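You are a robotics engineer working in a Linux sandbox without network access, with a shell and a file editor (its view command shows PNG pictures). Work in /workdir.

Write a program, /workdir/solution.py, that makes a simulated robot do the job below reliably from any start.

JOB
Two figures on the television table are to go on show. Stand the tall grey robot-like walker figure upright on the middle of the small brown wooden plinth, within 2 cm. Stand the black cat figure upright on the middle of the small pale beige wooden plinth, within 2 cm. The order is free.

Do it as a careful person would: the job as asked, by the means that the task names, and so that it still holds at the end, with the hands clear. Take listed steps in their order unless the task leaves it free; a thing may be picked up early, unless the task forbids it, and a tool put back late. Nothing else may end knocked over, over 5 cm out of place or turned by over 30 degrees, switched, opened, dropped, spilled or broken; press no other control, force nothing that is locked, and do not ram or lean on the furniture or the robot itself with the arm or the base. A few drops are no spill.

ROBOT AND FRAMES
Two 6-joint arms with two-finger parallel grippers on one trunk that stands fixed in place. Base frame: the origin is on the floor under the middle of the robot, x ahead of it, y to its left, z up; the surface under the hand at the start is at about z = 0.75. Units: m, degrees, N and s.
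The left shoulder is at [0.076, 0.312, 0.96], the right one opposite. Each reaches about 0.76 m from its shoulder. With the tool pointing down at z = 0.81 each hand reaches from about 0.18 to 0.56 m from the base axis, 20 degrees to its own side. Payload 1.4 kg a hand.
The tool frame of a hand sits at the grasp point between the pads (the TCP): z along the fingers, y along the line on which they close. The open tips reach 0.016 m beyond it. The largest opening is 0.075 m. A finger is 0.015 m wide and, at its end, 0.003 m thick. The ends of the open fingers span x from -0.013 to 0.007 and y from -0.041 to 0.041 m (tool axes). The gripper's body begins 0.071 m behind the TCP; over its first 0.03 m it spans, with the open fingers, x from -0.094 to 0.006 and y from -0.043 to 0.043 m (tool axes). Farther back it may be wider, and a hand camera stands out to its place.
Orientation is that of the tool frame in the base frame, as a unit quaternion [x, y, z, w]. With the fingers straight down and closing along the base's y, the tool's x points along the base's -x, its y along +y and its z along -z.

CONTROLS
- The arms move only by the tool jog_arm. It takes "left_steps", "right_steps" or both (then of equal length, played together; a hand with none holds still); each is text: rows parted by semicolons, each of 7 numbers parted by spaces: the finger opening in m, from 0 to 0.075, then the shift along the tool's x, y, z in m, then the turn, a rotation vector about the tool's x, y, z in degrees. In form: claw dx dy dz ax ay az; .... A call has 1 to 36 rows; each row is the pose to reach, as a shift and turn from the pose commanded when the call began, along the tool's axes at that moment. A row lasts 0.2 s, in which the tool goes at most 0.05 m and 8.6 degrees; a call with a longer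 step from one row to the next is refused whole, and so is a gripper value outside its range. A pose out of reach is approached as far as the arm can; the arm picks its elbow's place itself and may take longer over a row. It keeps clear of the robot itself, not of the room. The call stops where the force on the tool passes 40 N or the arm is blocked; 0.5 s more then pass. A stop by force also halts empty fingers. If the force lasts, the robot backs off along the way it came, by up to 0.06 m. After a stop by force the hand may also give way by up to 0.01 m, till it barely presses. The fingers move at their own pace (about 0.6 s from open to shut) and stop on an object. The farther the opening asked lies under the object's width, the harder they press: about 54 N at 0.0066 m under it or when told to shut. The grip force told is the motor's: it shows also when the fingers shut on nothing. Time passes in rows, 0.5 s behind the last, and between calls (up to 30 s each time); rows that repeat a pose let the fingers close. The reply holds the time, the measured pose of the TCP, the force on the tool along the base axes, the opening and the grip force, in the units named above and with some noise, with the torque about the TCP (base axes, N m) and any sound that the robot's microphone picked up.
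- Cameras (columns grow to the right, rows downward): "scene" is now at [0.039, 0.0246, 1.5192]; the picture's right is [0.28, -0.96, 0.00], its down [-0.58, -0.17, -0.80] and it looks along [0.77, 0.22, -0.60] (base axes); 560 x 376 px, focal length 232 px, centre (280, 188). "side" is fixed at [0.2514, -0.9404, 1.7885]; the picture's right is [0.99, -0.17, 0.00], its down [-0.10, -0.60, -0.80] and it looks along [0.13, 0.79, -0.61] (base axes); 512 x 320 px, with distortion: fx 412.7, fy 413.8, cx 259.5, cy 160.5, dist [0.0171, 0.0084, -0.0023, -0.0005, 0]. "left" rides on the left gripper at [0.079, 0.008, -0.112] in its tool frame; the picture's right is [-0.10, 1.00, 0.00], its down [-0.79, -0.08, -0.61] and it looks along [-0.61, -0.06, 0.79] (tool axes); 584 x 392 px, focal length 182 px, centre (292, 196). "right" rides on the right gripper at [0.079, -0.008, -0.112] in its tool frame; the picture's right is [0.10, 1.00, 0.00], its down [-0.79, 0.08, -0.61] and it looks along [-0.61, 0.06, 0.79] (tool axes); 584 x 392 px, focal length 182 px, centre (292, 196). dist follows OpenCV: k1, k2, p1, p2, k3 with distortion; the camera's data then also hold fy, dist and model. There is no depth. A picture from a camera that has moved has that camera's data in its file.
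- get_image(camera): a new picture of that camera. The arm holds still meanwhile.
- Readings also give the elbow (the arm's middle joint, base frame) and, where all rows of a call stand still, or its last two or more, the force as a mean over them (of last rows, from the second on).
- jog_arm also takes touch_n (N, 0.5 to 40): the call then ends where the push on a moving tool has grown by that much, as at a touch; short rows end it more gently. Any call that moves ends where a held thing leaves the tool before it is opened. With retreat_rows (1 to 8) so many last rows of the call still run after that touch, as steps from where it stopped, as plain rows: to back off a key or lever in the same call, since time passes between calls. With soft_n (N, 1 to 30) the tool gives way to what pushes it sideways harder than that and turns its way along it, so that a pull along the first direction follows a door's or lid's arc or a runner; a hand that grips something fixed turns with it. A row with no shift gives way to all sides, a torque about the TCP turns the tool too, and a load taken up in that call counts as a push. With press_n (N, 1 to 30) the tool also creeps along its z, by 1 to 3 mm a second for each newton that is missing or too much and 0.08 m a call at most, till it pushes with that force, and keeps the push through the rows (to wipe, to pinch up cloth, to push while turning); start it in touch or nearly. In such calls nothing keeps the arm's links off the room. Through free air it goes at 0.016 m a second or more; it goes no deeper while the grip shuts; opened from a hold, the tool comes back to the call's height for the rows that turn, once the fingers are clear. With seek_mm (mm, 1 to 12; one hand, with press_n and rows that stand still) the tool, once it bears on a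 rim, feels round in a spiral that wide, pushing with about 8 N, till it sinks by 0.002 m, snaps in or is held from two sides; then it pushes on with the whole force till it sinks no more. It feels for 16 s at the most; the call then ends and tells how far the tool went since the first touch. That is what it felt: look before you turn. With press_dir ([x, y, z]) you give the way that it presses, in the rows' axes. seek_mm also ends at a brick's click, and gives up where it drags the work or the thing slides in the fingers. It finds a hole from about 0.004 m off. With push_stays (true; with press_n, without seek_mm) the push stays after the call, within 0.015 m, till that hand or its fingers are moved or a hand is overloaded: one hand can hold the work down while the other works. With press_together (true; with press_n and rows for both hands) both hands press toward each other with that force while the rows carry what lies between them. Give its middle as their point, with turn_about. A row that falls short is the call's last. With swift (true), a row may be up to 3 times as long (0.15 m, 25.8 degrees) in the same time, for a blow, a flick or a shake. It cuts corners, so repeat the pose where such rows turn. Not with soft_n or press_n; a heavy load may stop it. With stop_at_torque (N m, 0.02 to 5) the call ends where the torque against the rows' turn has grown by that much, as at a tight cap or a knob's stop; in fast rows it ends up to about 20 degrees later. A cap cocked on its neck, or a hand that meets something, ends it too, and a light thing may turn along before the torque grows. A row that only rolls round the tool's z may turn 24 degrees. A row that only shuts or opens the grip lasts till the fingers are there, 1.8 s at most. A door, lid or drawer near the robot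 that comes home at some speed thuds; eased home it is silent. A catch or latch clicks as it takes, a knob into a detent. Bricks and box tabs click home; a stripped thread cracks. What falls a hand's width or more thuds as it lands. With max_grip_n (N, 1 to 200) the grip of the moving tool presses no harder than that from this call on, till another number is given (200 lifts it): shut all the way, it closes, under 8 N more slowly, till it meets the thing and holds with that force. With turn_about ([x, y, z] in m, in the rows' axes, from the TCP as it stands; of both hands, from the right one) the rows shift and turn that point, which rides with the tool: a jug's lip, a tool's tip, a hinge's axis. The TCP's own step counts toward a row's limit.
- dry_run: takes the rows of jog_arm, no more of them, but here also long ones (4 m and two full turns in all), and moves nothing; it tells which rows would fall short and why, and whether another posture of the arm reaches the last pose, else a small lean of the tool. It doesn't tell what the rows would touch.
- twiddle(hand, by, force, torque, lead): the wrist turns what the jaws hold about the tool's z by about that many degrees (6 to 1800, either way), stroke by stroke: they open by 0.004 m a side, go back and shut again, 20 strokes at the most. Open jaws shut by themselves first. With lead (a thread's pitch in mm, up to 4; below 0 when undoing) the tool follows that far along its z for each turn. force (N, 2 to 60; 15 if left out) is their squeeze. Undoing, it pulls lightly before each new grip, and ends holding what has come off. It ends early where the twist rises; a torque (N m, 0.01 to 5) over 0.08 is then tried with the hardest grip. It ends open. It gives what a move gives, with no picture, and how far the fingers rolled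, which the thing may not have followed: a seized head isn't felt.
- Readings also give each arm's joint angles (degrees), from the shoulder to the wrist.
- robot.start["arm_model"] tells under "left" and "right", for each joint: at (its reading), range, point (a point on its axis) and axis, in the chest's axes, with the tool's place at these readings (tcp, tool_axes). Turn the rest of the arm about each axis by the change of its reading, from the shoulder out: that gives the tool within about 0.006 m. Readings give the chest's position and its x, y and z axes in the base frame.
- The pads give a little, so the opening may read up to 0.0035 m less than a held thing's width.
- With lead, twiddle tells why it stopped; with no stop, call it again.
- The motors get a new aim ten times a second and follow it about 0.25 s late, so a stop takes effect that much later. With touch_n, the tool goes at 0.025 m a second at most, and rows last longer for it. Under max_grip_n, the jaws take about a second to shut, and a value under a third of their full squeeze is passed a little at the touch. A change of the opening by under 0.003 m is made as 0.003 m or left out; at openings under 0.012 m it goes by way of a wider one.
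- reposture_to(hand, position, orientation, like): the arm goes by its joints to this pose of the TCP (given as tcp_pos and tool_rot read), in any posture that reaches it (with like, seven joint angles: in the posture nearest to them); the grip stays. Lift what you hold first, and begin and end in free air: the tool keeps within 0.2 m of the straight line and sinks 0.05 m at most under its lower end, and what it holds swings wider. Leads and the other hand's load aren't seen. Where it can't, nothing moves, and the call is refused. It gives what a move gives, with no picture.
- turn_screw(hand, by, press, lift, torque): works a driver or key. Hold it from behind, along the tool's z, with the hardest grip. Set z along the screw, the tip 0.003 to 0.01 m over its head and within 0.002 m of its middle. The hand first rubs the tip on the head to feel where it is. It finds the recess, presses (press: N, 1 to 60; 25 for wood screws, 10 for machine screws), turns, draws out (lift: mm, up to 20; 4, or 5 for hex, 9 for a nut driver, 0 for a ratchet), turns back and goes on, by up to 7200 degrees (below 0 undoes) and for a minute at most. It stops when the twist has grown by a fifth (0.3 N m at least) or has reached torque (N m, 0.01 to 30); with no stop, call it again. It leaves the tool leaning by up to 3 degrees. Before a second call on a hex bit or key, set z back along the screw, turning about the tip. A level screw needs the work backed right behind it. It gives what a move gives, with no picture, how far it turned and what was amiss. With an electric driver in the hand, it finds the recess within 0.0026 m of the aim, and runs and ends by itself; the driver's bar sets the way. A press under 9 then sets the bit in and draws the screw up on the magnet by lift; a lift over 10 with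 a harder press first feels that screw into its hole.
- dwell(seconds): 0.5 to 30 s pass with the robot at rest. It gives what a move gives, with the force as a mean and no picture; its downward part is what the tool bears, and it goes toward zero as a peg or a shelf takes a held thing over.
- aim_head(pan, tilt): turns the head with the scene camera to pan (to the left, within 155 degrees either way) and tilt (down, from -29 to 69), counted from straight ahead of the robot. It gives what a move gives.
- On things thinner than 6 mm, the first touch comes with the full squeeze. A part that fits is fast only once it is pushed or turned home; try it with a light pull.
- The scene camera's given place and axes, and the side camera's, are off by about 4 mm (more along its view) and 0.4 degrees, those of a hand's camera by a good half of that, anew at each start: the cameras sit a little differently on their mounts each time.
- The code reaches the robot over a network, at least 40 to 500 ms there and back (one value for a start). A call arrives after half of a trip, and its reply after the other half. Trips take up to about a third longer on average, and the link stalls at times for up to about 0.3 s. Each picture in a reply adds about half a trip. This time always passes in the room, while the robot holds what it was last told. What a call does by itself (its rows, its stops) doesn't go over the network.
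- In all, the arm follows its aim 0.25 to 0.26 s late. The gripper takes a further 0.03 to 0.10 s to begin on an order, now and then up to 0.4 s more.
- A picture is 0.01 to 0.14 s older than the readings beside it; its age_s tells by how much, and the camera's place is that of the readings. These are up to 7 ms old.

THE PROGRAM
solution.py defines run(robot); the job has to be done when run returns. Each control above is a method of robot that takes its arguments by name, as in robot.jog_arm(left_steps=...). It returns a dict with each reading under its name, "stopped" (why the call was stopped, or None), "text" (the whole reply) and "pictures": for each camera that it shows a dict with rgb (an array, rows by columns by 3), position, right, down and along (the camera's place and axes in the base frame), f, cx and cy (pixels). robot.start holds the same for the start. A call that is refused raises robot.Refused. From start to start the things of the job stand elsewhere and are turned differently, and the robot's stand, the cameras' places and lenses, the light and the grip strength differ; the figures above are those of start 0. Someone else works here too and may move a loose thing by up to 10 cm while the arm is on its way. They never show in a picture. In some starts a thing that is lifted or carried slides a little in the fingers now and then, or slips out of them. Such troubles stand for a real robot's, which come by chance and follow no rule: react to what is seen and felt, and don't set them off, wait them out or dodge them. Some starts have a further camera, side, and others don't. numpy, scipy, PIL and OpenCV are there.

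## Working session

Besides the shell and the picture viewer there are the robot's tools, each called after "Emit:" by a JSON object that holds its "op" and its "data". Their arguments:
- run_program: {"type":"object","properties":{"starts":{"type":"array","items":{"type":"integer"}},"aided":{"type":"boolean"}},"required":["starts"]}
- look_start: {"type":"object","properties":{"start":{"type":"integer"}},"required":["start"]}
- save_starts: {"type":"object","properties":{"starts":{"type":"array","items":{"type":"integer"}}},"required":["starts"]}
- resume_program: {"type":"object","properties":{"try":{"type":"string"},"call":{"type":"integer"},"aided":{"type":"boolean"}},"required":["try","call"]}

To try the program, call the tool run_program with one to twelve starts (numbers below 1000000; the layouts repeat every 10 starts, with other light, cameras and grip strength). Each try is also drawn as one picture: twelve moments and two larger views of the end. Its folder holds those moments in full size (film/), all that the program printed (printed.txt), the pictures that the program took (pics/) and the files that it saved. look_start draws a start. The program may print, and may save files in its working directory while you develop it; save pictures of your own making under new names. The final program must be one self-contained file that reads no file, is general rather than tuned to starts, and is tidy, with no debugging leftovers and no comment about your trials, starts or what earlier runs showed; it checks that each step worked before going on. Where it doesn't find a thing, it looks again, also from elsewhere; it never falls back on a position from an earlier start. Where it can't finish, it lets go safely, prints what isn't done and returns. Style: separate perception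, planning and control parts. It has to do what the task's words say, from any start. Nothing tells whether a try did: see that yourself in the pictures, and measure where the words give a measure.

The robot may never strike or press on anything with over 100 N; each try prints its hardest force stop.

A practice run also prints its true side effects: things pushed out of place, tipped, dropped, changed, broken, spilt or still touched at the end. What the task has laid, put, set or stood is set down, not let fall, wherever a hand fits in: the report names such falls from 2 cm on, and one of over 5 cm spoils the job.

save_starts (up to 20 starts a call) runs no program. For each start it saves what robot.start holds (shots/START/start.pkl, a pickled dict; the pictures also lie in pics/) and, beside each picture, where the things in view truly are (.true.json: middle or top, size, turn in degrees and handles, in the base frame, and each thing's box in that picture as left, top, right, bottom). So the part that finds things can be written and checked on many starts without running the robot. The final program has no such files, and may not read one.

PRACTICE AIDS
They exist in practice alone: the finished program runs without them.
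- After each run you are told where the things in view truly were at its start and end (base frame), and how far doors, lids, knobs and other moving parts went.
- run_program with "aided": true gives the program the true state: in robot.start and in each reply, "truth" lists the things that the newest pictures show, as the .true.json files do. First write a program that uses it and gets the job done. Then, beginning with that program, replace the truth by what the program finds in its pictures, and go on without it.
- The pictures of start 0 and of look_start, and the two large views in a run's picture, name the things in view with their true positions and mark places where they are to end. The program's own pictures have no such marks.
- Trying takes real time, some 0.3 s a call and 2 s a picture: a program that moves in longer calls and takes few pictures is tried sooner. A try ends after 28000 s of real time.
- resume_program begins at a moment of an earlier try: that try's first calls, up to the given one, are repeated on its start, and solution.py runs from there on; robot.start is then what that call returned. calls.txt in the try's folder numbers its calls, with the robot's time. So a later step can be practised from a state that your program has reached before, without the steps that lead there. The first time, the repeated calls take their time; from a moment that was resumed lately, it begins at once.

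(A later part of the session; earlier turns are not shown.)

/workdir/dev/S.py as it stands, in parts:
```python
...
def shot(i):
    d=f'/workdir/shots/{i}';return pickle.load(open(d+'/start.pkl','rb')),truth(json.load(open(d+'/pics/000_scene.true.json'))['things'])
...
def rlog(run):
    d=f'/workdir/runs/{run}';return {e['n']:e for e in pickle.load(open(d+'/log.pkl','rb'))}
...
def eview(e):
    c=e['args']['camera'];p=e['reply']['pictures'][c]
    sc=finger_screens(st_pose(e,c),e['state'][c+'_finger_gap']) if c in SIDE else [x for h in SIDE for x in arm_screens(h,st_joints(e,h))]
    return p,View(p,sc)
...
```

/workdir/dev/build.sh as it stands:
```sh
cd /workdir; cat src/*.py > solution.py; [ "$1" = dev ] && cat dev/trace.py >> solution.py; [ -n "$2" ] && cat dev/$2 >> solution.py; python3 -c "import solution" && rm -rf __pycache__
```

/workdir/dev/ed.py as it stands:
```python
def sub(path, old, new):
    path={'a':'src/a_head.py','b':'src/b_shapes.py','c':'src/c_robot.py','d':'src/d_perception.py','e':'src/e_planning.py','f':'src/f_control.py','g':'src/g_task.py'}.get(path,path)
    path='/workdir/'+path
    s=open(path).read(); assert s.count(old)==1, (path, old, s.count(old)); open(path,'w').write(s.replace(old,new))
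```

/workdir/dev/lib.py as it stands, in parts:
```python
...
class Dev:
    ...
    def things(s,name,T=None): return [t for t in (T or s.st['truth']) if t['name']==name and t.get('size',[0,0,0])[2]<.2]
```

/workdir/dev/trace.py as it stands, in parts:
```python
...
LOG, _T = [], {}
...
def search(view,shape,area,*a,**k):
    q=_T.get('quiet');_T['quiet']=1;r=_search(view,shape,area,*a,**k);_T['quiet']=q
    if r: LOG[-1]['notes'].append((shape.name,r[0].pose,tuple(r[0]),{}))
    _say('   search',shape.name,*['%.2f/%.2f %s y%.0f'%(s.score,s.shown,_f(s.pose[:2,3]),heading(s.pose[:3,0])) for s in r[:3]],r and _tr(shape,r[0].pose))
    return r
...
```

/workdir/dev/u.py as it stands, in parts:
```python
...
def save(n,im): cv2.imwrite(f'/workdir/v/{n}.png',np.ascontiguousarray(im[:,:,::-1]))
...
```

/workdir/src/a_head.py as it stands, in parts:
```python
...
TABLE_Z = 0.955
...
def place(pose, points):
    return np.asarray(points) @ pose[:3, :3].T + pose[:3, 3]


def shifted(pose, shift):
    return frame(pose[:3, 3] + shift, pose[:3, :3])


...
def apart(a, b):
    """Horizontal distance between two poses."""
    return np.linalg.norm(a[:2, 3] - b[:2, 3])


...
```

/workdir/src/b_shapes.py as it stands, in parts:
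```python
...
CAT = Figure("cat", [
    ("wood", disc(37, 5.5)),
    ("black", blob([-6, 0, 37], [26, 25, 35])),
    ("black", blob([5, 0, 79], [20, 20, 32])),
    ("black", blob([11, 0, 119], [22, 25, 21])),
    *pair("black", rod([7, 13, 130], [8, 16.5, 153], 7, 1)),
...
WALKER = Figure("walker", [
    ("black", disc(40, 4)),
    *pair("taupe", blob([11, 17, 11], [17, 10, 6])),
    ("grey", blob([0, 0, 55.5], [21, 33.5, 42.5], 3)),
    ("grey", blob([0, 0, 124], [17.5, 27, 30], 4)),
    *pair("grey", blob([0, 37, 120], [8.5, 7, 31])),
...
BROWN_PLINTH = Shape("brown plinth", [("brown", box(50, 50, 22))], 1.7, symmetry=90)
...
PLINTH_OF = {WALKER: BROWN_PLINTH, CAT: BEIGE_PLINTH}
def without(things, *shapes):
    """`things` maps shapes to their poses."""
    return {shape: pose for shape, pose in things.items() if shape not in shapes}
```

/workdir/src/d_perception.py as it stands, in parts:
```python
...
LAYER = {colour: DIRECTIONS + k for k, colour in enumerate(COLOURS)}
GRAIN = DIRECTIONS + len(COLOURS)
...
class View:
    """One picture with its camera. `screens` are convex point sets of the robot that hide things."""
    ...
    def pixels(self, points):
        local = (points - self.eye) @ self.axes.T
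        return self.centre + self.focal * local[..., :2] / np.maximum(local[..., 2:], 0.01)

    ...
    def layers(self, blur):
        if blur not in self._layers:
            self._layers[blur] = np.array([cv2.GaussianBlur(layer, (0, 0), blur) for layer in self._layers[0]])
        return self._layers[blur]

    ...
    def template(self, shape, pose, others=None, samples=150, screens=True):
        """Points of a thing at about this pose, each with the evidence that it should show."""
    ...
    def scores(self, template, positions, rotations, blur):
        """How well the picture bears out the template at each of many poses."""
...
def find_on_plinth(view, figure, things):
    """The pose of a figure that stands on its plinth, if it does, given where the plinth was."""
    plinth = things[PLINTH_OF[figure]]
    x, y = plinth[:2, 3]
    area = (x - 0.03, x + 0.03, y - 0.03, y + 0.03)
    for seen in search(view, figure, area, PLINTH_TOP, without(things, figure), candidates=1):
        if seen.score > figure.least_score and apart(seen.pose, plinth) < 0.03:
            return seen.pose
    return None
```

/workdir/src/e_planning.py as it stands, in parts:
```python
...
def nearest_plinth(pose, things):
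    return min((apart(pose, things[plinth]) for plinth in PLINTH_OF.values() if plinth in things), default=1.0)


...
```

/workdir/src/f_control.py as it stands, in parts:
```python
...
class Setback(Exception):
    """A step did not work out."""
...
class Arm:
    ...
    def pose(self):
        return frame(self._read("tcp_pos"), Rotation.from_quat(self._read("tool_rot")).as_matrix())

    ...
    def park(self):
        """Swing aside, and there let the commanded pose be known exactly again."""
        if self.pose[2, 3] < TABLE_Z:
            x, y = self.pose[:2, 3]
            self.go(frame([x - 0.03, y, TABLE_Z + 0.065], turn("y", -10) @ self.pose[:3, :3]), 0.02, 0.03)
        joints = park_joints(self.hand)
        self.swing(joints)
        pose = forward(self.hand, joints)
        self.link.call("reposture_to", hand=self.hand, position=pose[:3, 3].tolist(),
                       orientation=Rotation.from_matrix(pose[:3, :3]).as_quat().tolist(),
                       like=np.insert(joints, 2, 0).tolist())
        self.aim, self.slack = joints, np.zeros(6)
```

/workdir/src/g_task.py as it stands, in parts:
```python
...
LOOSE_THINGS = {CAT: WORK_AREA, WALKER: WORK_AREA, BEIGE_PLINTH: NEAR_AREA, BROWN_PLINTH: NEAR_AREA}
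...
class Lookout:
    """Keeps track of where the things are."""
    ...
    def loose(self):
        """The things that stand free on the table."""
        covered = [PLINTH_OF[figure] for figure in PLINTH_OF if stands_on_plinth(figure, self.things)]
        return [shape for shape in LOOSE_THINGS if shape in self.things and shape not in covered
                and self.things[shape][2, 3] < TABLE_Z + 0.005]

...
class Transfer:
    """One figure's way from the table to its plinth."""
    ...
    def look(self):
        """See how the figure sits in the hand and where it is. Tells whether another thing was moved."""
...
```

Emit:
{"op": "run_program", "data": {"starts": [22,46,26,12,13,28], "aided": true}}

```text
start 22: the program ran to its end; ended at 133 s after 127 calls; force stops 0; side effects: none; picture: runs/019_start22/film.png
truly, at the start (base frame, m): walker figure middle [0.69, 0.045, 1.049], turned -100.0 degrees; plinth middle [0.42, 0.2, 0.966], turned 0.0 degrees; cat figure middle [0.577, 0.001, 1.032], turned -127.0 degrees; plinth middle [0.466, 0.01, 0.966], turned -114.0 degrees; sticky note pad middle [0.325, -0.51, 0.753], turned -70.0 degrees; disc mailer middle [0.455, -0.59, 0.756], turned 2.0 degrees; tent card middle [0.437, 0.59, 0.987], turned -35.0 degrees; sticky note pad middle [0.322, -0.62, 0.753], turned -115.0 degrees; remote control power key middle [0.514, -0.177, 0.976], slid to -0.0 (shut 0.0, open 0.003); remote control input key middle [0.551, -0.184, 0.976], slid to -0.0 (shut 0.0, open 0.003); remote control middle [0.585, -0.19, 0.963], turned 80.0 degrees; remote control louder key middle [0.585, -0.19, 0.976], slid to -0.0 (shut 0.0, open 0.003); tent card middle [0.525, 0.33, 0.978], turned -35.0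 degrees; walker figure middle [0.398, 0.749, 1.059], turned -70.0 degrees; remote control quieter key middle [0.619, -0.196, 0.976], slid to -0.0 (shut 0.0, open 0.003); audio mixer mic pan knob middle [0.408, -0.73, 0.791], turned to 135.0 degrees (shut 0.0, open 270.0)
truly, at the end (base frame, m): walker figure middle [0.421, 0.199, 1.071], turned -82.0 degrees; plinth middle [0.42, 0.2, 0.966], turned 0.0 degrees; cat figure middle [0.461, 0.009, 1.054], turned -114.0 degrees; plinth middle [0.466, 0.01, 0.966], turned -113.0 degrees; tent card middle [0.437, 0.59, 0.987], turned -35.0 degrees; tent card middle [0.525, 0.33, 0.978], turned -35.0 degrees; walker figure middle [0.398, 0.749, 1.059], turned -70.0 degrees; television middle [0.643, 0.58, 1.266], turned -70.0 degrees
truly, parts that move: remote control power key slides from 0 (shut) to 3 (open) mm: -0 at the start, -0 to -0 on the way, -0 at the end; remote control input key slides from 0 (shut) to 3 (open) mm: -0 at the start, -0 to -0 on the way, -0 at the end; remote control louder key slides from 0 (shut) to 3 (open) mm: -0 at the start, -0 to -0 on the way, -0 at the end; remote control quieter key slides from 0 (shut) to 3 (open) mm: -0 at the start, -0 to -0 on the way, -0 at the end; audio mixer mic pan knob turns from 0 (shut) to 270 (open) degrees: 135 at the start, 135 to 135 on the way, 135 at the end; audio mixer mic bass knob turns from 0 (shut) to 270 (open) degrees: 135 at the start, 135 to 135 on the way, 135 at the end; audio mixer mic treble knob turns from 0 (shut) to 270 (open) degrees: 135 at the start, 135 to 135 on the way, 135 at the end; television speaker volume knob turns from 0 (shut) to 270 (open) degrees: 135 at the start, 135 to 135 on the way, 135 at the end
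#41 t50   ! slid | calls 127 cpu 26 wall 389

start 46: the program ran to its end; ended at 200 s after 177 calls; force stops 0; side effects: none; picture: runs/019_start46/film.png
truly, at the start (base frame, m): walker figure middle [0.702, 0.008, 1.049], turned -2.0 degrees; plinth middle [0.42, 0.2, 0.966], turned 0.0 degrees; cat figure middle [0.559, -0.078, 1.032], turned 159.0 degrees; plinth middle [0.446, 0.023, 0.966], turned 34.0 degrees; sticky note pad middle [0.325, -0.51, 0.753], turned -70.0 degrees; disc mailer middle [0.455, -0.59, 0.756], turned 2.0 degrees; tent card middle [0.437, 0.59, 0.987], turned -35.0 degrees; sticky note pad middle [0.322, -0.62, 0.753], turned -115.0 degrees; remote control power key middle [0.514, -0.177, 0.976], slid to -0.0 (shut 0.0, open 0.003); remote control input key middle [0.551, -0.184, 0.976], slid to -0.0 (shut 0.0, open 0.003); remote control middle [0.585, -0.19, 0.963], turned 80.0 degrees; remote control louder key middle [0.585, -0.19, 0.976], slid to -0.0 (shut 0.0, open 0.003); tent card middle [0.525, 0.33, 0.978], turned -35.0 degrees; walker figure middle [0.398, 0.749, 1.059], turned -70.0 degrees; audio mixer mic level knob middle [0.383, -0.73, 0.788], turned to 0.0 degrees (shut 0.0, open 270.0); audio mixer mic pan knob middle [0.408, -0.73, 0.791], turned to 135.0 degrees (shut 0.0, open 270.0)
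truly, at the end (base frame, m): walker figure middle [0.42, 0.2, 1.071], turned 21.0 degrees; plinth middle [0.42, 0.2, 0.966], turned 0.0 degrees; cat figure middle [0.445, 0.022, 1.054], turned -156.0 degrees; plinth middle [0.446, 0.023, 0.966], turned 34.0 degrees; tent card middle [0.437, 0.59, 0.987], turned -35.0 degrees; tent card middle [0.525, 0.33, 0.978], turned -35.0 degrees; walker figure middle [0.398, 0.749, 1.059], turned -70.0 degrees; television middle [0.643, 0.58, 1.266], turned -70.0 degrees
truly, parts that move: remote control power key slides from 0 (shut) to 3 (open) mm: -0 at the start, -0 to -0 on the way, -0 at the end; remote control input key slides from 0 (shut) to 3 (open) mm: -0 at the start, -0 to -0 on the way, -0 at the end; remote control louder key slides from 0 (shut) to 3 (open) mm: -0 at the start, -0 to -0 on the way, -0 at the end; audio mixer mic level knob turns from 0 (shut) to 270 (open) degrees: 0 at the start, 0 to 0 on the way, 0 at the end; audio mixer mic pan knob turns from 0 (shut) to 270 (open) degrees: 135 at the start, 135 to 135 on the way, 135 at the end; audio mixer mic bass knob turns from 0 (shut) to 270 (open) degrees: 135 at the start, 135 to 135 on the way, 135 at the end; remote control quieter key slides from 0 (shut) to 3 (open) mm: -0 at the start, -0 to -0 on the way, -0 at the end; television speaker volume knob turns from 0 (shut) to 270 (open) degrees: 135 at the start, 135 to 135 on the way, 135 at the end
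#32 t40   ! stopped stopped in row 5 (left hand): the held thing left the tool; the commanded pose is now the measured one
Setback: the fingers don't hold the walker.
#62 t80   ! stopped stopped in row 4 (left hand): the held thing left the tool; the commanded pose is now the measured one
Setback: the fingers don't hold the walker. | calls 177 cpu 42 wall 630

start 26: the program ran to its end; ended at 150 s after 124 calls; force stops 0; side effects: none; picture: runs/019_start26/film.png
truly, at the start (base frame, m): walker figure middle [0.702, 0.008, 1.049], turned -2.0 degrees; plinth middle [0.42, 0.2, 0.966], turned 0.0 degrees; cat figure middle [0.559, -0.078, 1.032], turned 159.0 degrees; plinth middle [0.446, 0.023, 0.966], turned 34.0 degrees; sticky note pad middle [0.325, -0.51, 0.753], turned -70.0 degrees; disc mailer middle [0.455, -0.59, 0.756], turned 2.0 degrees; tent card middle [0.437, 0.59, 0.987], turned -35.0 degrees; sticky note pad middle [0.322, -0.62, 0.753], turned -115.0 degrees; remote control power key middle [0.514, -0.177, 0.976], slid to -0.0 (shut 0.0, open 0.003); remote control input key middle [0.551, -0.184, 0.976], slid to -0.0 (shut 0.0, open 0.003); remote control middle [0.585, -0.19, 0.963], turned 80.0 degrees; remote control louder key middle [0.585, -0.19, 0.976], slid to -0.0 (shut 0.0, open 0.003); tent card middle [0.525, 0.33, 0.978], turned -35.0 degrees; walker figure middle [0.398, 0.749, 1.059], turned -70.0 degrees; audio mixer mic level knob middle [0.383, -0.73, 0.788], turned to 0.0 degrees (shut 0.0, open 270.0); audio mixer mic pan knob middle [0.408, -0.73, 0.791], turned to 135.0 degrees (shut 0.0, open 270.0)
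truly, at the end (base frame, m): walker figure middle [0.421, 0.201, 1.071], turned 17.0 degrees; plinth middle [0.42, 0.2, 0.966], turned 0.0 degrees; cat figure middle [0.444, 0.023, 1.054], turned 175.0 degrees; plinth middle [0.446, 0.023, 0.966], turned 34.0 degrees; tent card middle [0.437, 0.59, 0.987], turned -35.0 degrees; tent card middle [0.525, 0.33, 0.978], turned -35.0 degrees; walker figure middle [0.398, 0.749, 1.059], turned -70.0 degrees; television middle [0.643, 0.58, 1.266], turned -70.0 degrees
truly, parts that move: remote control power key slides from 0 (shut) to 3 (open) mm: -0 at the start, -0 to -0 on the way, -0 at the end; remote control input key slides from 0 (shut) to 3 (open) mm: -0 at the start, -0 to -0 on the way, -0 at the end; remote control louder key slides from 0 (shut) to 3 (open) mm: -0 at the start, -0 to -0 on the way, -0 at the end; audio mixer mic level knob turns from 0 (shut) to 270 (open) degrees: 0 at the start, 0 to 0 on the way, 0 at the end; audio mixer mic pan knob turns from 0 (shut) to 270 (open) degrees: 135 at the start, 135 to 135 on the way, 135 at the end; remote control quieter key slides from 0 (shut) to 3 (open) mm: -0 at the start, -0 to -0 on the way, -0 at the end; audio mixer mic bass knob turns from 0 (shut) to 270 (open) degrees: 135 at the start, 135 to 135 on the way, 135 at the end; television speaker volume knob turns from 0 (shut) to 270 (open) degrees: 135 at the start, 135 to 135 on the way, 135 at the end
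 | calls 124 cpu 25 wall 430

start 12: the program ran to its end; ended at 134 s after 111 calls; force stops 0; side effects: none; picture: runs/019_start12/film.png
truly, at the start (base frame, m): walker figure middle [0.69, 0.045, 1.049], turned -100.0 degrees; plinth middle [0.42, 0.2, 0.966], turned 0.0 degrees; cat figure middle [0.577, 0.001, 1.032], turned -127.0 degrees; plinth middle [0.466, 0.01, 0.966], turned -114.0 degrees; sticky note pad middle [0.325, -0.51, 0.753], turned -70.0 degrees; disc mailer middle [0.455, -0.59, 0.756], turned 2.0 degrees; tent card middle [0.437, 0.59, 0.987], turned -35.0 degrees; sticky note pad middle [0.322, -0.62, 0.753], turned -115.0 degrees; remote control power key middle [0.514, -0.177, 0.976], slid to -0.0 (shut 0.0, open 0.003); remote control input key middle [0.551, -0.184, 0.976], slid to -0.0 (shut 0.0, open 0.003); remote control middle [0.585, -0.19, 0.963], turned 80.0 degrees; remote control louder key middle [0.585, -0.19, 0.976], slid to -0.0 (shut 0.0, open 0.003); tent card middle [0.525, 0.33, 0.978], turned -35.0 degrees; remote control quieter key middle [0.619, -0.196, 0.976], slid to -0.0 (shut 0.0, open 0.003); walker figure middle [0.398, 0.749, 1.059], turned -70.0 degrees; audio mixer mic pan knob middle [0.408, -0.73, 0.791], turned to 135.0 degrees (shut 0.0, open 270.0)
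truly, at the end (base frame, m): walker figure middle [0.422, 0.197, 1.071], turned -85.0 degrees; plinth middle [0.42, 0.2, 0.966], turned 0.0 degrees; cat figure middle [0.464, 0.009, 1.054], turned -118.0 degrees; plinth middle [0.466, 0.01, 0.966], turned -113.0 degrees; tent card middle [0.437, 0.59, 0.987], turned -35.0 degrees; tent card middle [0.525, 0.33, 0.978], turned -35.0 degrees; walker figure middle [0.398, 0.749, 1.059], turned -70.0 degrees; television middle [0.643, 0.58, 1.266], turned -70.0 degrees; remote control power key middle [0.514, -0.177, 0.976], slid to -0.0 (shut 0.0, open 0.003)
truly, parts that move: remote control power key slides from 0 (shut) to 3 (open) mm: -0 at the start, -0 to -0 on the way, -0 at the end; remote control input key slides from 0 (shut) to 3 (open) mm: -0 at the start, -0 to -0 on the way, -0 at the end; remote control louder key slides from 0 (shut) to 3 (open) mm: -0 at the start, -0 to -0 on the way, -0 at the end; remote control quieter key slides from 0 (shut) to 3 (open) mm: -0 at the start, -0 to -0 on the way, -0 at the end; audio mixer mic pan knob turns from 0 (shut) to 270 (open) degrees: 135 at the start, 135 to 135 on the way, 135 at the end; audio mixer mic bass knob turns from 0 (shut) to 270 (open) degrees: 135 at the start, 135 to 135 on the way, 135 at the end; audio mixer mic treble knob turns from 0 (shut) to 270 (open) degrees: 135 at the start, 135 to 135 on the way, 135 at the end; television speaker volume knob turns from 0 (shut) to 270 (open) degrees: 135 at the start, 135 to 135 on the way, 135 at the end
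 | calls 111 cpu 24 wall 348

start 13: the program ran to its end; ended at 144 s after 136 calls; force stops 0; side effects: none; picture: runs/019_start13/film.png
truly, at the start (base frame, m): walker figure middle [0.69, 0.095, 1.049], turned -100.0 degrees; plinth middle [0.42, 0.25, 0.966], turned 0.0 degrees; cat figure middle [0.536, 0.022, 1.032], turned -82.0 degrees; plinth middle [0.419, 0.063, 0.966], turned 84.0 degrees; sticky note pad middle [0.325, -0.46, 0.753], turned -70.0 degrees; remote control power key middle [0.514, -0.127, 0.976], slid to -0.0 (shut 0.0, open 0.003); remote control input key middle [0.551, -0.134, 0.976], slid to -0.0 (shut 0.0, open 0.003); remote control middle [0.585, -0.14, 0.963], turned 80.0 degrees; remote control louder key middle [0.585, -0.14, 0.976], slid to -0.0 (shut 0.0, open 0.003); tent card middle [0.437, 0.64, 0.987], turned -35.0 degrees; disc mailer middle [0.455, -0.54, 0.756], turned 2.0 degrees; remote control quieter key middle [0.619, -0.146, 0.976], slid to -0.0 (shut 0.0, open 0.003); tent card middle [0.525, 0.38, 0.978], turned -35.0 degrees; sticky note pad middle [0.322, -0.57, 0.753], turned -115.0 degrees; walker figure middle [0.398, 0.799, 1.059], turned -70.0 degrees; television speaker volume knob middle [0.692, -0.131, 1.09], turned to 135.0 degrees (shut 0.0, open 270.0)
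truly, at the end (base frame, m): walker figure middle [0.426, 0.253, 1.071], turned -78.0 degrees; plinth middle [0.42, 0.25, 0.966], turned 0.0 degrees; cat figure middle [0.421, 0.065, 1.054], turned -99.0 degrees; plinth middle [0.419, 0.063, 0.966], turned 84.0 degrees; tent card middle [0.437, 0.64, 0.987], turned -35.0 degrees; tent card middle [0.525, 0.38, 0.978], turned -35.0 degrees; television middle [0.643, 0.63, 1.266], turned -70.0 degrees; walker figure middle [0.398, 0.799, 1.059], turned -70.0 degrees
truly, parts that move: remote control power key slides from 0 (shut) to 3 (open) mm: -0 at the start, -0 to -0 on the way, -0 at the end; remote control input key slides from 0 (shut) to 3 (open) mm: -0 at the start, -0 to -0 on the way, -0 at the end; remote control louder key slides from 0 (shut) to 3 (open) mm: -0 at the start, -0 to -0 on the way, -0 at the end; remote control quieter key slides from 0 (shut) to 3 (open) mm: -0 at the start, -0 to -0 on the way, -0 at the end; television speaker volume knob turns from 0 (shut) to 270 (open) degrees: 135 at the start, 135 to 135 on the way, 135 at the end; television power key slides from 0 (shut) to 3 (open) mm: -0 at the start, -0 to -0 on the way, -0 at the end
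Not done: the cat isn't seen on the middle of the beige plinth. | calls 136 cpu 26 wall 413

start 28: the program ran to its end; ended at 151 s after 108 calls; force stops 0; side effects: none; picture: runs/019_start28/film.png
truly, at the start (base frame, m): walker figure middle [0.69, -0.055, 1.049], turned -100.0 degrees; plinth middle [0.42, 0.1, 0.966], turned 0.0 degrees; cat figure middle [0.562, -0.104, 1.032], turned 144.0 degrees; plinth middle [0.413, -0.113, 0.966], turned -20.0 degrees; tent card middle [0.437, 0.49, 0.987], turned -35.0 degrees; tent card middle [0.525, 0.23, 0.978], turned -35.0 degrees; sticky note pad middle [0.325, -0.61, 0.753], turned -70.0 degrees; walker figure middle [0.398, 0.649, 1.059], turned -70.0 degrees; remote control input key middle [0.551, -0.284, 0.976], slid to -0.0 (shut 0.0, open 0.003); sticky note pad middle [0.322, -0.72, 0.753], turned -115.0 degrees; remote control louder key middle [0.585, -0.29, 0.976], slid to -0.0 (shut 0.0, open 0.003); remote control middle [0.585, -0.29, 0.963], turned 80.0 degrees; disc mailer middle [0.455, -0.69, 0.756], turned 2.0 degrees; remote control quieter key middle [0.619, -0.296, 0.976], slid to -0.0 (shut 0.0, open 0.003); television middle [0.643, 0.48, 1.266], turned -70.0 degrees
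truly, at the end (base frame, m): walker figure middle [0.421, 0.1, 1.071], turned -101.0 degrees; plinth middle [0.42, 0.1, 0.966], turned 0.0 degrees; cat figure middle [0.412, -0.11, 1.054], turned 149.0 degrees; plinth middle [0.413, -0.113, 0.966], turned -20.0 degrees; tent card middle [0.437, 0.49, 0.987], turned -35.0 degrees; walker figure middle [0.398, 0.649, 1.059], turned -70.0 degrees; television middle [0.643, 0.48, 1.266], turned -70.0 degrees; remote control power key middle [0.514, -0.277, 0.976], slid to -0.0 (shut 0.0, open 0.003); tent card middle [0.525, 0.23, 0.978], turned -35.0 degrees; remote control input key middle [0.551, -0.284, 0.976], slid to -0.0 (shut 0.0, open 0.003); remote control louder key middle [0.585, -0.29, 0.976], slid to -0.0 (shut 0.0, open 0.003); remote control middle [0.585, -0.29, 0.963], turned 80.0 degrees
truly, parts that move: remote control input key slides from 0 (shut) to 3 (open) mm: -0 at the start, -0 to -0 on the way, -0 at the end; remote control louder key slides from 0 (shut) to 3 (open) mm: -0 at the start, -0 to -0 on the way, -0 at the end; remote control quieter key slides from 0 (shut) to 3 (open) mm: -0 at the start, -0 to -0 on the way, -0 at the end; remote control power key slides from 0 (shut) to 3 (open) mm: -0 at the start, -0 to -0 on the way, -0 at the end; television speaker volume knob turns from 0 (shut) to 270 (open) degrees: 135 at the start, 135 to 135 on the way, 135 at the end
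 | calls 108 cpu 23 wall 382
```

```bash
cd /workdir; tail -42 runs/019_start13/trace.txt | cut -c1-170; echo; grep -v "search\|fit " runs/019_start22/trace.txt | sed -n 16,42p | cut -c1-170
```

```text
#95 t101   go (1 calls) left at [488 204 1170] off [-1 0 1] 0.4deg J3 115 lag [-1 -15 -5 -33 4 3] F [5 -1 -1]
#96 t101    fit left walker score 2.00 shown 0.13 at [486 200 999] d [-0 0 -0] lean 2.3 err [-7 -5 5] tilt 1
#97 t101    fit scene walker score 2.10 shown 0.47 at [498 208 996] d [-0 -2 0] lean 0.7 err [5 3 2] tilt 1
#97 t101    fit scene brown plinth score 2.11 shown 0.75 at [425 255 955] d [1 2 0] lean 0.0 err [5 5 0] tilt 0
#97 t101   look (2 calls) head in hand [1 -0 -5] gap 35.7 foot [498 208 996] lean 0.3 err [5 3 2] tilt 1
#98 t103   go (1 calls) left at [416 250 1169] off [-1 1 -0] 0.1deg J3 125 lag [0 -10 -7 -34 5 3] F [2 -0 0]
#99 t103    fit left walker score 1.87 shown 0.13 at [414 244 998] d [0 1 0] lean 2.5 err [-7 -5 5] tilt 0
#100 t103    fit scene walker score 2.15 shown 0.41 at [422 252 995] d [-2 -2 0] lean 0.6 err [1 3 2] tilt 0
#100 t103    fit scene brown plinth score 1.75 shown 0.39 at [426 253 955] d [1 -2 0] lean 0.0 err [6 3 0] tilt 0
#100 t103    search brown plinth 0.63/0.68 [545 148] y1 0.47/1.00 [560 218] y49 0.42/0.89 [511 212] y2 err [126 85 0] tilt 0
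#100 t103   look (2 calls) head in hand [1 -0 -5] gap 35.7 foot [422 252 995] lean 0.1 err [1 3 2] tilt 0
#100 t103 Transfer.set_down
#102 t106   go (2 calls) left at [419 252 1163] off [-0 0 -0] 0.2deg J3 126 lag [-4 -12 -6 -47 -3 3] F [2 -2 -1]
#103 t106    fit left walker score 1.83 shown 0.14 at [417 245 993] d [1 -1 1] lean 2.7 err [-7 -7 6] tilt 0
#104 t106    fit scene walker score 2.16 shown 0.39 at [425 255 989] d [0 0 0] lean 0.6 err [1 3 2] tilt 0
#104 t106    fit scene brown plinth score 1.53 shown 0.36 at [426 257 955] d [1 2 0] lean 0.0 err [6 7 0] tilt 0
#104 t106    search brown plinth 0.48/1.00 [560 218] y49 0.39/0.89 [511 214] y2 0.35/0.84 [433 135] y16 err [140 -32 0] tilt 0
#104 t106   look (2 calls) head in hand [1 -0 -5] gap 35.7 foot [425 255 989] lean 0.2 err [1 3 2] tilt 0
#109 t110   lower (5 calls) [6 30] -> True at [419 253 1152]
#111 t111    fit left walker score 1.79 shown 0.13 at [418 247 982] d [-1 0 1] lean 2.2 err [-7 -6 5] tilt 0
#112 t111    fit scene walker score 2.15 shown 0.37 at [427 256 977] d [-0 0 0] lean 1.1 err [2 3 0] tilt 0
#112 t111   look (2 calls) head in hand [1 -0 -5] gap 35.5 foot [427 256 977] lean 0.4 err [2 3 0] tilt 0
#112 t111 Transfer.let_go
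#113 t113   set_fingers (1 calls) gap 0.0745 at [421 253 1149]
#115 t116   go (2 calls) left at [341 264 1178] off [-0 1 -2] 0.4deg J3 127 lag [3 1 -7 4 2 4] F [2 2 -0]
#117 t118   go (2 calls) left at [314 267 1249] off [2 0 -1] 0.2deg J3 107 lag [1 0 -5 6 4 -2] F [-0 3 -6]
#119 t121   park (2 calls) left
#121 t122    search walker 2.12/0.91 [428 256] y-172 1.98/0.92 [428 256] y11 1.48/0.89 [428 255] y48 err [2 3 0] tilt 0
#121 t122    search cat 1.10/0.94 [425 69] y173 0.72/0.92 [425 67] y38 0.63/0.96 [423 69] y-52 err [4 1 -0] tilt 0
#121 t122    search cat 1.18/1.00 [441 70] y168 0.73/1.00 [437 70] y34 0.69/1.00 [766 -95] y67 err [20 2 -22] tilt 0
#121 t122    search beige plinth 1.24/1.00 [280 -54] y-20 0.27/1.00 [366 -365] y4 err [-139 -117 0] tilt 0
#121 t122    search loudspeaker 2.21/1.00 [793 -76] y5 2.20/1.00 [793 -76] y6 1.86/1.00 [798 -77] y89 
#121 t122    search tent card 2.90/0.52 [531 383] y58 1.54/0.66 [529 392] y140 1.23/1.00 [318 -359] y94 
#123 t126    search beige plinth 0.30/1.00 [315 -381] y-0 0.25/1.00 [354 65] y3 0.20/0.61 [432 467] y-55 err [-104 -444 0] tilt 0
#125 t128    search beige plinth 0.29/1.00 [360 -353] y1 0.29/1.00 [310 -357] y-4 err [-59 -416 0] tilt 0
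#128 t130    search beige plinth 0.37/1.00 [367 -351] y4 0.36/0.67 [352 390] y1 0.34/1.00 [308 -356] y-2 err [-52 -414 0] tilt 0
#132 t137   park (2 calls) left
#132 t137    search beige plinth 0.83/0.35 [281 133] y36 0.47/1.00 [305 -203] y35 0.43/1.00 [537 -389] y0 err [-138 70 0] tilt 0
#136 t144   park (2 calls) right
#136 t144    search beige plinth 0.43/1.00 [417 -257] y-1 0.39/1.00 [447 -257] y-0 0.35/1.00 [476 -258] y0 err [-2 -320 0] tilt 0
#136 t144 PLAN None
Not done: the cat isn't seen on the middle of the beige plinth.

#29 t39   set_fingers (1 calls) gap 0.0419 at [576 10 1041]
#30 t39    hand cat score 1.21 d [-1 -2 4] lean 7.1 err [-5 11 1] tilt 6
#30 t39 Transfer.lift
#33 t44   go (2 calls) right at [563 3 1082] off [0 -0 4] 0.6deg J3 60 lag [2 -17 -7 -21 3 0] F [10 5 2]
#35 t44   look (2 calls) head in hand [-7 0 -10] gap 41.9 foot [568 1 996] lean 0.6 err [2 3 -1] tilt 7
#35 t44 Transfer.carry
#40 t50   go (5 calls) right at [465 10 1087] off [1 -0 6] 1.1deg J3 84 lag [-1 18 2 18 -6 9] F [-2 -1 2]
#41 t50    hand cat score 1.32 d [-0 -5 -32] lean 6.1 err [-4 5 -6] tilt 2
#41 t50   ! slid
#42 t50   look (2 calls) head in hand [22 -4 4] gap 43.5 foot [477 1 970] lean 2.4 err [7 -2 -8] tilt 2
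#42 t50 Transfer.set_down
#46 t57   go (4 calls) right at [469 9 1108] off [-1 -1 1] 0.4deg J3 74 lag [-1 -16 -3 -28 -4 -0] F [-0 0 -3]
#47 t58   go (1 calls) right at [461 18 1109] off [-1 0 2] 0.3deg J3 75 lag [2 -13 2 -27 -1 2] F [5 3 2]
#49 t58   look (2 calls) head in hand [22 -4 4] gap 43.5 foot [470 9 991] lean 0.3 err [5 -2 -6] tilt 4
#56 t64   lower (7 calls) [8 32] -> True at [460 19 1090]
#59 t66   look (2 calls) head in hand [22 -4 4] gap 43.5 foot [466 10 977] lean 0.3 err [1 -2 -2] tilt 4
#59 t66 Transfer.let_go
#60 t68   set_fingers (1 calls) gap 0.0749 at [460 20 1090]
#62 t70   go (2 calls) right at [412 -44 1119] off [-1 1 -1] 0.4deg J3 90 lag [-4 -5 5 1 -2 -5] F [5 4 4]
#64 t72   go (2 calls) right at [376 -94 1150] off [-1 -1 0] 0.3deg J3 91 lag [-4 -5 5 1 -4 -3] F [1 1 0]
#66 t77   park (2 calls) right
#68 t78 PLAN walker left cost 1.0 pitch -0 az -34
#68 t78 Transfer.take
#73 t88   go (3 calls) left at [608 101 1119] off [2 1 -4] 0.4deg J3 96 lag [-3 -12 13 -10 -6 -3] F [8 -3 2]
#75 t88    hand walker score 2.16 d [-15 6 14] lean 3.0 err [-6 -0 14] tilt 0
#77 t92   go (2 calls) left at [635 78 1137] off [-1 1 -1] 0.1deg J3 86 lag [2 7 -8 1 5 2] F [-8 2 -2]
#79 t92    hand walker score 2.02 d [1 -3 -2] lean 1.6 err [-9 -3 12] tilt 0
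```

```bash
cd /workdir/dev; cat ev1.py; python3 - <<'EOF'
import re,glob,numpy as np
S={}
for f in sorted(glob.glob('/workdir/runs/01[5-9]*/trace.txt')):
    for l in open(f):
        m=re.search(r'search (cat|walker|beige plinth|brown plinth) (\S+)/(\S+) .*err \[(\S+) (\S+) (\S+)\]',l)
        if m:
            e=np.array(m.groups()[3:],float);ok=np.hypot(*e[:2])<14 and abs(e[2])<5
            S.setdefault((m[1],ok),[]).append((float(m[2]),float(m[3]),f.split('/')[3],l.split()[0]))
for k,v in sorted(S.items()):
    v=[x for x in v if x[1]>.3];v.sort(reverse=not k[1]);print(k,len(v),[(a,b,c[1:].replace('start',''),d) for a,b,c,d in v[:7]])
EOF
```

```text
from S import *
from multiprocessing import Pool
def one(i):
    s,W=shot(i);v=View(s['pictures']['scene']);out={};t0=time.time();known={}
    for sh in(CAT,WALKER,BEIGE_PLINTH,BROWN_PLINTH):
        f=search(v,sh,(.3,.8 if isinstance(sh,Figure) else .68,-.4,.55),TABLE_Z,known)
        good=[x for x in f if apart(x.pose,W[sh])<.03];bad=[x for x in f if apart(x.pose,W[sh])>=.03]
        g=good[0] if good else None
        if g: known[sh]=g.pose
        e=(g.pose[:2,3]-W[sh][:2,3])*1000 if g else [np.nan]*2
        dy=(heading(g.pose[:3,0])-heading(W[sh][:3,0])+sh.symmetry/2)%sh.symmetry-sh.symmetry/2 if g else np.nan
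        out[sh.name]=[g.score if g else 0,bad[0].score if bad else 0,*e,dy]
    return out,time.time()-t0
if __name__=='__main__':
    with Pool(2) as p:R=p.map(one,SHOTS[:int(sys.argv[1])])
    np.set_printoptions(precision=2);print('time',np.mean([r[1] for r in R]))
    com=np.nanmean([[r[0][k][2:4] for k in r[0]] for r in R],1)
    for k in R[0][0]:
        a=np.array([r[0][k] for r in R]);pc=lambda v:np.nanpercentile(v,[0,10,50,90,100])
        print(k,'true',pc(a[:,0]),'false',pc(a[:,1]),'margin',(a[:,0]-a[:,1]).min().round(2),'worst',[SHOTS[j] for j in np.argsort(a[:,0]-a[:,1])[:4]])
        print('   err mean',np.nanmean(a[:,2:4],0),'sd',np.nanstd(a[:,2:4],0),'rel sd',np.nanstd(a[:,2:4]-com,0),'yaw',pc(abs(a[:,4])),[SHOTS[j] for j in np.flatnonzero(abs(a[:,4])>25)])
('beige plinth', np.False_) 21 [(1.24, 1.0, '19_13', '#121'), (1.23, 1.0, '16_1', '#36'), (1.2, 1.0, '16_1', '#39'), (1.19, 1.0, '17_1', '#36'), (1.14, 1.0, '16_23', '#41'), (1.03, 1.0, '17_31', '#42'), (0.98, 0.73, '17_31', '#39')]
('beige plinth', np.True_) 133 [(1.25, 0.55, '17_22', '#247'), (2.09, 0.45, '19_22', '#49'), (2.1, 0.43, '15_18', '#38'), (2.1, 0.47, '19_22', '#42'), (2.26, 0.53, '15_16', '#99'), (2.37, 0.43, '15_17', '#38'), (2.4, 0.45, '16_22', '#44')]
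('brown plinth', np.False_) 66 [(2.13, 0.47, '15_10', '#11'), (1.97, 0.58, '15_10', '#34'), (1.6, 0.6, '15_10', '#31'), (1.03, 0.81, '19_26', '#46'), (1.01, 0.8, '17_46', '#98'), (1.0, 0.89, '17_46', '#77'), (0.99, 0.79, '19_26', '#50')]
('brown plinth', np.True_) 174 [(0.61, 0.78, '15_15', '#33'), (0.79, 0.83, '15_15', '#17'), (0.79, 0.93, '15_15', '#30'), (1.01, 0.6, '15_10', '#88'), (1.23, 0.52, '15_17', '#35'), (1.33, 0.6, '19_26', '#37'), (1.36, 0.54, '16_20', '#80')]
('cat', np.False_) 80 [(1.74, 1.0, '17_31', '#6'), (1.6, 0.97, '17_31', '#121'), (1.25, 1.0, '15_15', '#112'), (1.25, 0.5, '17_22', '#82'), (1.24, 0.78, '17_22', '#94'), (1.23, 0.76, '17_22', '#132'), (1.22, 0.92, '17_22', '#219')]
('cat', np.True_) 195 [(1.03, 0.73, '15_13', '#67'), (1.1, 0.94, '19_13', '#121'), (1.1, 0.94, '19_13', '#63'), (1.14, 0.59, '15_13', '#14'), (1.16, 0.4, '16_25', '#14'), (1.21, 1.0, '19_22', '#9'), (1.22, 0.48, '16_21', '#11')]
('walker', np.False_) 74 [(2.33, 0.37, '15_17', '#42'), (2.2, 0.46, '15_17', '#51'), (2.19, 0.54, '15_17', '#8'), (2.12, 0.98, '17_31', '#6'), (2.08, 0.43, '17_31', '#71'), (1.9, 1.0, '15_17', '#60'), (1.9, 0.99, '15_17', '#6')]
('walker', np.True_) 338 [(1.47, 0.63, '17_22', '#159'), (1.48, 0.49, '19_26', '#18'), (1.54, 0.5, '16_26', '#102'), (1.55, 0.52, '16_26', '#171'), (1.56, 0.39, '17_22', '#165'), (1.56, 0.54, '16_26', '#19'), (1.58, 0.56, '17_26', '#18')]
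```

```bash
cd /workdir/dev; cat > t.py <<'EOF'
from S import *
ims=[]
for run,n in (('019_start13',6),('019_start13',121),('019_start22',6),('019_start12',6)):
    L=rlog(run);e=L[n];p,v=eview(e)
    s=[x[2] for x in e['notes'] if x[0]=='cat' and x[2]][0];pose=s[0]
    t=v.template(CAT,pose)
    parts={}
    for nm,m in (('edge',(t.layers<12)),('fill',(t.layers>=12)&(t.layers<GRAIN)&(t.weights>0)),('ring',(t.layers>=12)&(t.layers<GRAIN)&(t.weights<0)),('grain',t.layers==GRAIN)):
        parts[nm]=round(float(v.scores(t._replace(weights=t.weights*m),pose[None,:3,3],pose[:3,:3],0)[0]),2)
    print(run,n,round(s[1],2),parts)
    u=v.pixels(place(pose,[0,0,.08])).astype(int)
    c=p['rgb'][u[1]-50:u[1]+50,u[0]-45:u[0]+45]
    b=v.layers(0)[LAYER['black']][u[1]-50:u[1]+50,u[0]-45:u[0]+45]
    ims.append(np.vstack([cv2.resize(x,None,fx=3,fy=3,interpolation=cv2.INTER_CUBIC) for x in (np.ascontiguousarray(c),np.dstack([(b*255).astype(np.uint8)]*3))]))
save('t',np.hstack(ims))
EOF
python3 t.py
```

```text
Traceback (most recent call last):
  File "/workdir/dev/t.py", line 4, in <module>
    L=rlog(run);e=L[n];p,v=eview(e)
                           ~~~~~^^^
  File "/workdir/dev/S.py", line 39, in eview
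    c=e['args']['camera'];p=e['reply']['pictures'][c]
      ~~~~~~~~~^^^^^^^^^^
KeyError: 'camera'
```

View /workdir/v/t.png

```text
The path /workdir/v/t.png does not exist. Please provide a valid path.
```

```bash
cd /workdir/dev; sed -i "s/L=rlog(run);e=L\[n\];/L=rlog(run);e=[e for k,e in L.items() if k>=n and e['control']=='get_image'][0];/" t.py; python3 t.py
```

```text
019_start13 6 1.42 {'edge': 1.52, 'fill': 0.53, 'ring': -0.04, 'grain': -0.58}
019_start13 121 1.1 {'edge': 1.36, 'fill': 0.5, 'ring': -0.03, 'grain': -0.73}
019_start22 6 1.21 {'edge': 1.36, 'fill': 0.63, 'ring': -0.08, 'grain': -0.69}
019_start12 6 1.42 {'edge': 1.52, 'fill': 0.62, 'ring': -0.08, 'grain': -0.63}
```

View /workdir/v/t.png

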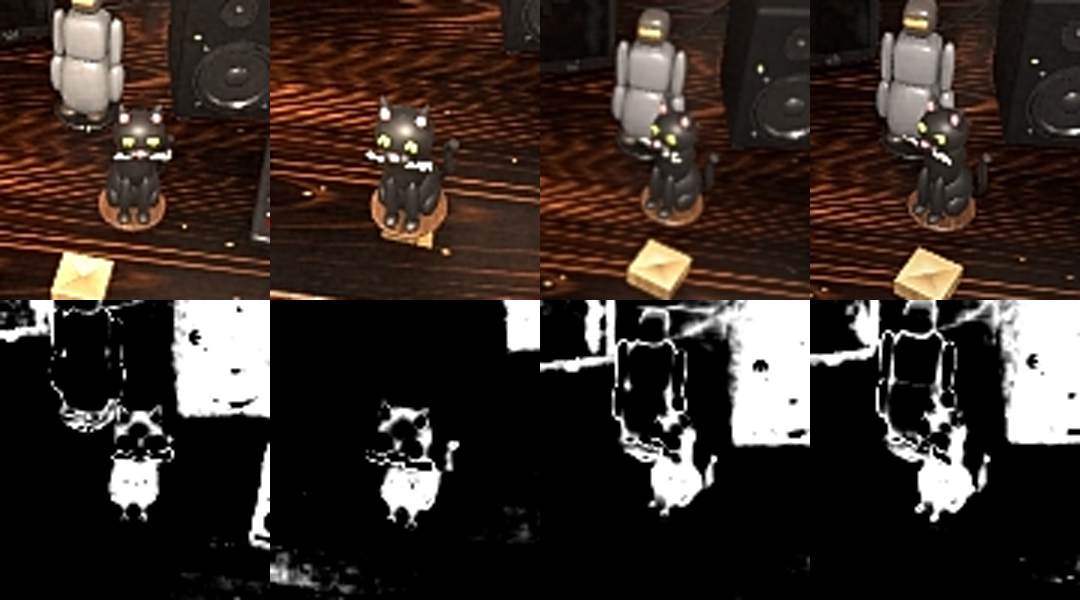

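```bash
cd /workdir/dev; time python3 ev1.py 80
```

```text
time 2.7576329469680787
cat true [1.31 1.4  1.68 1.88 2.  ] false [0.5  0.66 0.77 0.91 1.06] margin 0.41 worst [9, 12, 32, 52]
   err mean [ 0.34 -0.3 ] sd [6.12 4.4 ] rel sd [0.82 0.87] yaw [ 0.1   0.58  2.54  6.93 25.17] [5]
walker true [1.75 1.88 2.06 2.15 2.25] false [0.   0.24 0.75 0.94 1.28] margin 0.64 worst [6, 28, 18, 76]
   err mean [-2.09  0.42] sd [8.33 4.45] rel sd [3.09 0.85] yaw [  0.01   0.34   2.78 174.96 179.7 ] [5, 10, 12, 30, 32, 39, 44, 51, 55, 500060, 500064, 500069]
beige plinth true [2.6  2.86 3.08 3.17 3.27] false [0.52 0.55 0.65 1.18 1.43] margin 1.68 worst [10, 40, 0, 30]
   err mean [-0.09  0.35] sd [5.65 4.27] rel sd [1.35 0.75] yaw [0.01 0.14 0.57 1.48 2.56] []
brown plinth true [2.12 2.21 2.4  2.56 2.67] false [0.52 0.97 1.19 1.44 2.45] margin -0.24 worst [54, 9, 44, 16]
   err mean [0.84 1.12] sd [5.5  4.68] rel sd [1.79 1.31] yaw [0.   0.11 0.58 1.22 2.62] []
real	1m52.610s
user	3m41.024s
sys	0m0.716s
```

```bash
cd /workdir/dev; python3 - <<'EOF'
import re,glob,numpy as np
S={}
for f in sorted(glob.glob('/workdir/runs/01[5-9]*/trace.txt')):
    seen=set()
    for l in open(f):
        m=re.search(r'search (cat|walker|beige plinth|brown plinth) (.*)',l)
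        if not m or m[1] in seen: continue
        seen.add(m[1])
        c=[(float(a),float(b),int(x),int(y)) for a,b,x,y in re.findall(r'(\S+)/(\S+) \[(\S+) (\S+)\]',m[2])]
        o=[x for x in c[1:] if np.hypot(x[2]-c[0][2],x[3]-c[0][3])>30]
        S.setdefault(m[1],[]).append((c[0][0],o[0] if o else (0,),f.split('/')[3][1:].replace('start','')))
for k,v in S.items():
    print(k,len(v),'min true',sorted((x[0],x[2]) for x in v)[:4],'max false',sorted(((x[1],x[2]) for x in v),reverse=True)[:3])
EOF
cat > t.py <<'EOF'
from S import *
for i in (54,9,44,16):
    s,W=shot(i);v=View(s['pictures']['scene'])
    print(i,[(round(x.score,2),x.pose[:2,3].round(3)) for x in search(v,BROWN_PLINTH,(.3,.68,-.4,.55),TABLE_Z,without(W,BROWN_PLINTH))],s['left_tcp_pos'],s['right_tcp_pos'])
EOF
python3 t.py
```

```text
cat 37 min true [(0.95, '18_22'), (1.21, '19_22'), (1.42, '16_13'), (1.42, '16_22')] max false [((0.91, 1.0, 774, -184), '15_15'), ((0.9, 1.0, 829, -203), '16_24'), ((0.89, 1.0, 778, -190), '18_22')]
walker 37 min true [(1.76, '19_26'), (1.82, '16_26'), (1.82, '17_26'), (1.85, '15_16')] max false [((0,), '19_46'), ((0,), '19_28'), ((0,), '19_26')]
beige plinth 37 min true [(2.77, '18_22'), (2.8, '15_1'), (2.8, '16_21'), (2.85, '17_31')] max false [((1.19, 1.0, 280, -54), '16_13'), ((1.19, 1.0, 279, -54), '19_13'), ((1.06, 1.0, 286, -91), '17_36')]
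brown plinth 37 min true [(2.07, '15_13'), (2.1, '15_10'), (2.14, '16_13'), (2.15, '16_20')] max false [((1.78, 0.52, 554, -78), '19_26'), ((1.38, 1.0, 767, -194), '15_13'), ((1.29, 1.0, 584, -398), '16_27')]
54 [(2.21, array([0.425, 0.21 ])), (1.17, array([0.436, 0.023])), (1.15, array([ 0.423, -0.03 ])), (0.73, array([0.438, 0.075]))] [0.2372, 0.4624, 1.0345] [0.3782, -0.4081, 0.8849]
9 [(2.34, array([0.425, 0.202])), (2.18, array([ 0.604, -0.084])), (1.26, array([ 0.401, -0.299]))] [0.2365, 0.4633, 1.0343] [0.3782, -0.4088, 0.8847]
44 [(2.25, array([0.447, 0.013])), (2.21, array([0.426, 0.203])), (1.47, array([ 0.415, -0.308])), (0.93, array([ 0.426, -0.037]))] [0.2364, 0.4636, 1.0346] [0.3794, -0.4085, 0.8853]
16 [(2.47, array([0.433, 0.196])), (1.11, array([ 0.426, -0.308])), (0.98, array([0.455, 0.018]))] [0.2366, 0.4629, 1.0346] [0.3754, -0.4078, 0.8853]
```

```bash
cd /workdir/dev; python3 - <<'EOF'
from ed import sub
sub('d','''    """The pose of a figure that stands on its plinth, if it does, given where the plinth was."""
    plinth = things[PLINTH_OF[figure]]
''','''    """The pose of a figure that stands on its plinth, if it does, given where the things were."""
    plinth = things[PLINTH_OF[figure]]
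    expected = figure in things and apart(things[figure], plinth) < 0.03
''')
sub('d','''        if seen.score > figure.least_score and apart(seen.pose, plinth) < 0.03:''','''        if seen.score > (0.7 if expected else 1) * figure.least_score and apart(seen.pose, plinth) < 0.03:''')
from S import *
modes={30:'fig_take',32:'plinth_carry',33:'plinth_late',34:'hidden',35:'bias',39:'slide',38:'other_carry'}
tab={tuple(round(float(x),3) for x in shot(i)[0]['pictures']['scene']['position'])+(round(float(shot(i)[0]['pictures']['scene']['f'])),):m for i,m in modes.items()}
open('hook1.py','w').write('''
_TAB=%r
_run2=run
def run(robot):
    p=robot.start['pictures']['scene'];_T['mode']=_TAB.get(tuple(round(float(x),3) for x in p['position'])+(round(float(p['f'])),));print('MODE',_T['mode']);_run2(robot)
def _once(k):
    r=k not in _T;_T[k]=1;return r
_enc=Transfer.expect_no_change
def _e(self):
    _T['enc']=_T.get('enc',0)+1
    if _T['mode']=='fig_take' and _T['enc']==2: t=self.lookout.things;t[self.figure]=shifted(t[self.figure],[.02,.08,0])
    if _T['mode']=='fig_take' and self.figure is WALKER and _T['enc']>5 and _once('w'): t=self.lookout.things;t[self.plinth]=shifted(t[self.plinth],[.03,-.07,0])
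    _enc(self)
Transfer.expect_no_change=_e
_lk=Transfer.lift
def _l(self):
    t=self.lookout.things
    if _T['mode']=='plinth_carry': t[self.plinth]=shifted(t[self.plinth],[.03,.07,0])
    if _T['mode']=='other_carry' and _once('o'):
        for s in self.lookout.loose():
            if s not in(self.figure,self.plinth): t[s]=shifted(t[s],[.0,.08,0])
    _lk(self)
Transfer.lift=_l
_ca=Transfer.carry
def _c2(self):
    t=self.lookout.things
    if _T['mode']=='plinth_late' and _once(self.figure.name):
        t[self.plinth]=shifted(t[self.plinth],[.0,-.075,0] if self.figure is WALKER else [.0,-.07,0]);ck=self.lookout.check
        self.lookout.check=lambda *a:False
        _ca(self);self.lookout.check=ck
        if self.look(): _ca(self)
        return
    _ca(self)
Transfer.carry=_c2
_rec=Lookout.recognise
def _r(self,view,before):
    _rec(self,view,before)
    if _T['mode']=='hidden' and not before:
        for s in LOOSE_THINGS: self.things.pop(s,None)
Lookout.recognise=_r
_sd=Transfer.set_down
def _s(self):
    t=self.lookout.things
    if _T['mode']=='bias' and _once(self.figure.name):
        old=t[self.plinth];t[self.plinth]=shifted(old,[0,.014,0]);ck=self.lookout.check;self.lookout.check=lambda *a:False
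        r=_sd(self);t[self.plinth]=old;self.lookout.check=ck;return r
    return _sd(self)
Transfer.set_down=_s
_lg=Transfer.look_at_grasp
def _g(self):
    d=nearest_plinth(self.pose,self.lookout.things)
    if _T['mode']=='slide' and .04<d<.095 and _once(self.figure.name): raise Setback('pretend')
    _lg(self)
Transfer.look_at_grasp=_g
'''%tab)
print(tab)
EOF
cd ..; sh dev/build.sh dev hook1.py
cat > dev/res.py <<'EOF'
# summary of runs from log.pkl (aided): final truth
import sys,glob,pickle,numpy as np
for d in sorted(sum([glob.glob(f'/workdir/runs/{p}*') for p in sys.argv[1:]],[])):
    print(d.split('/')[-1],open(d+'/printed.txt').read()[-300:].replace('\n',' / '))
EOF
ls runs/019_start13
```

```text
{(0.034, 0.006, 1.505, 274): 'fig_take', (0.032, 0.016, 1.503, 258): 'plinth_carry', (0.037, 0.021, 1.516, 222): 'plinth_late', (0.031, 0.005, 1.5, 232): 'hidden', (0.041, -0.01, 1.52, 210): 'bias', (0.028, 0.017, 1.499, 242): 'slide', (0.035, 0.017, 1.51, 211): 'other_carry'}
calls.txt
film
film.png
log.pkl
pics
printed.txt
solution.py
trace.txt
```

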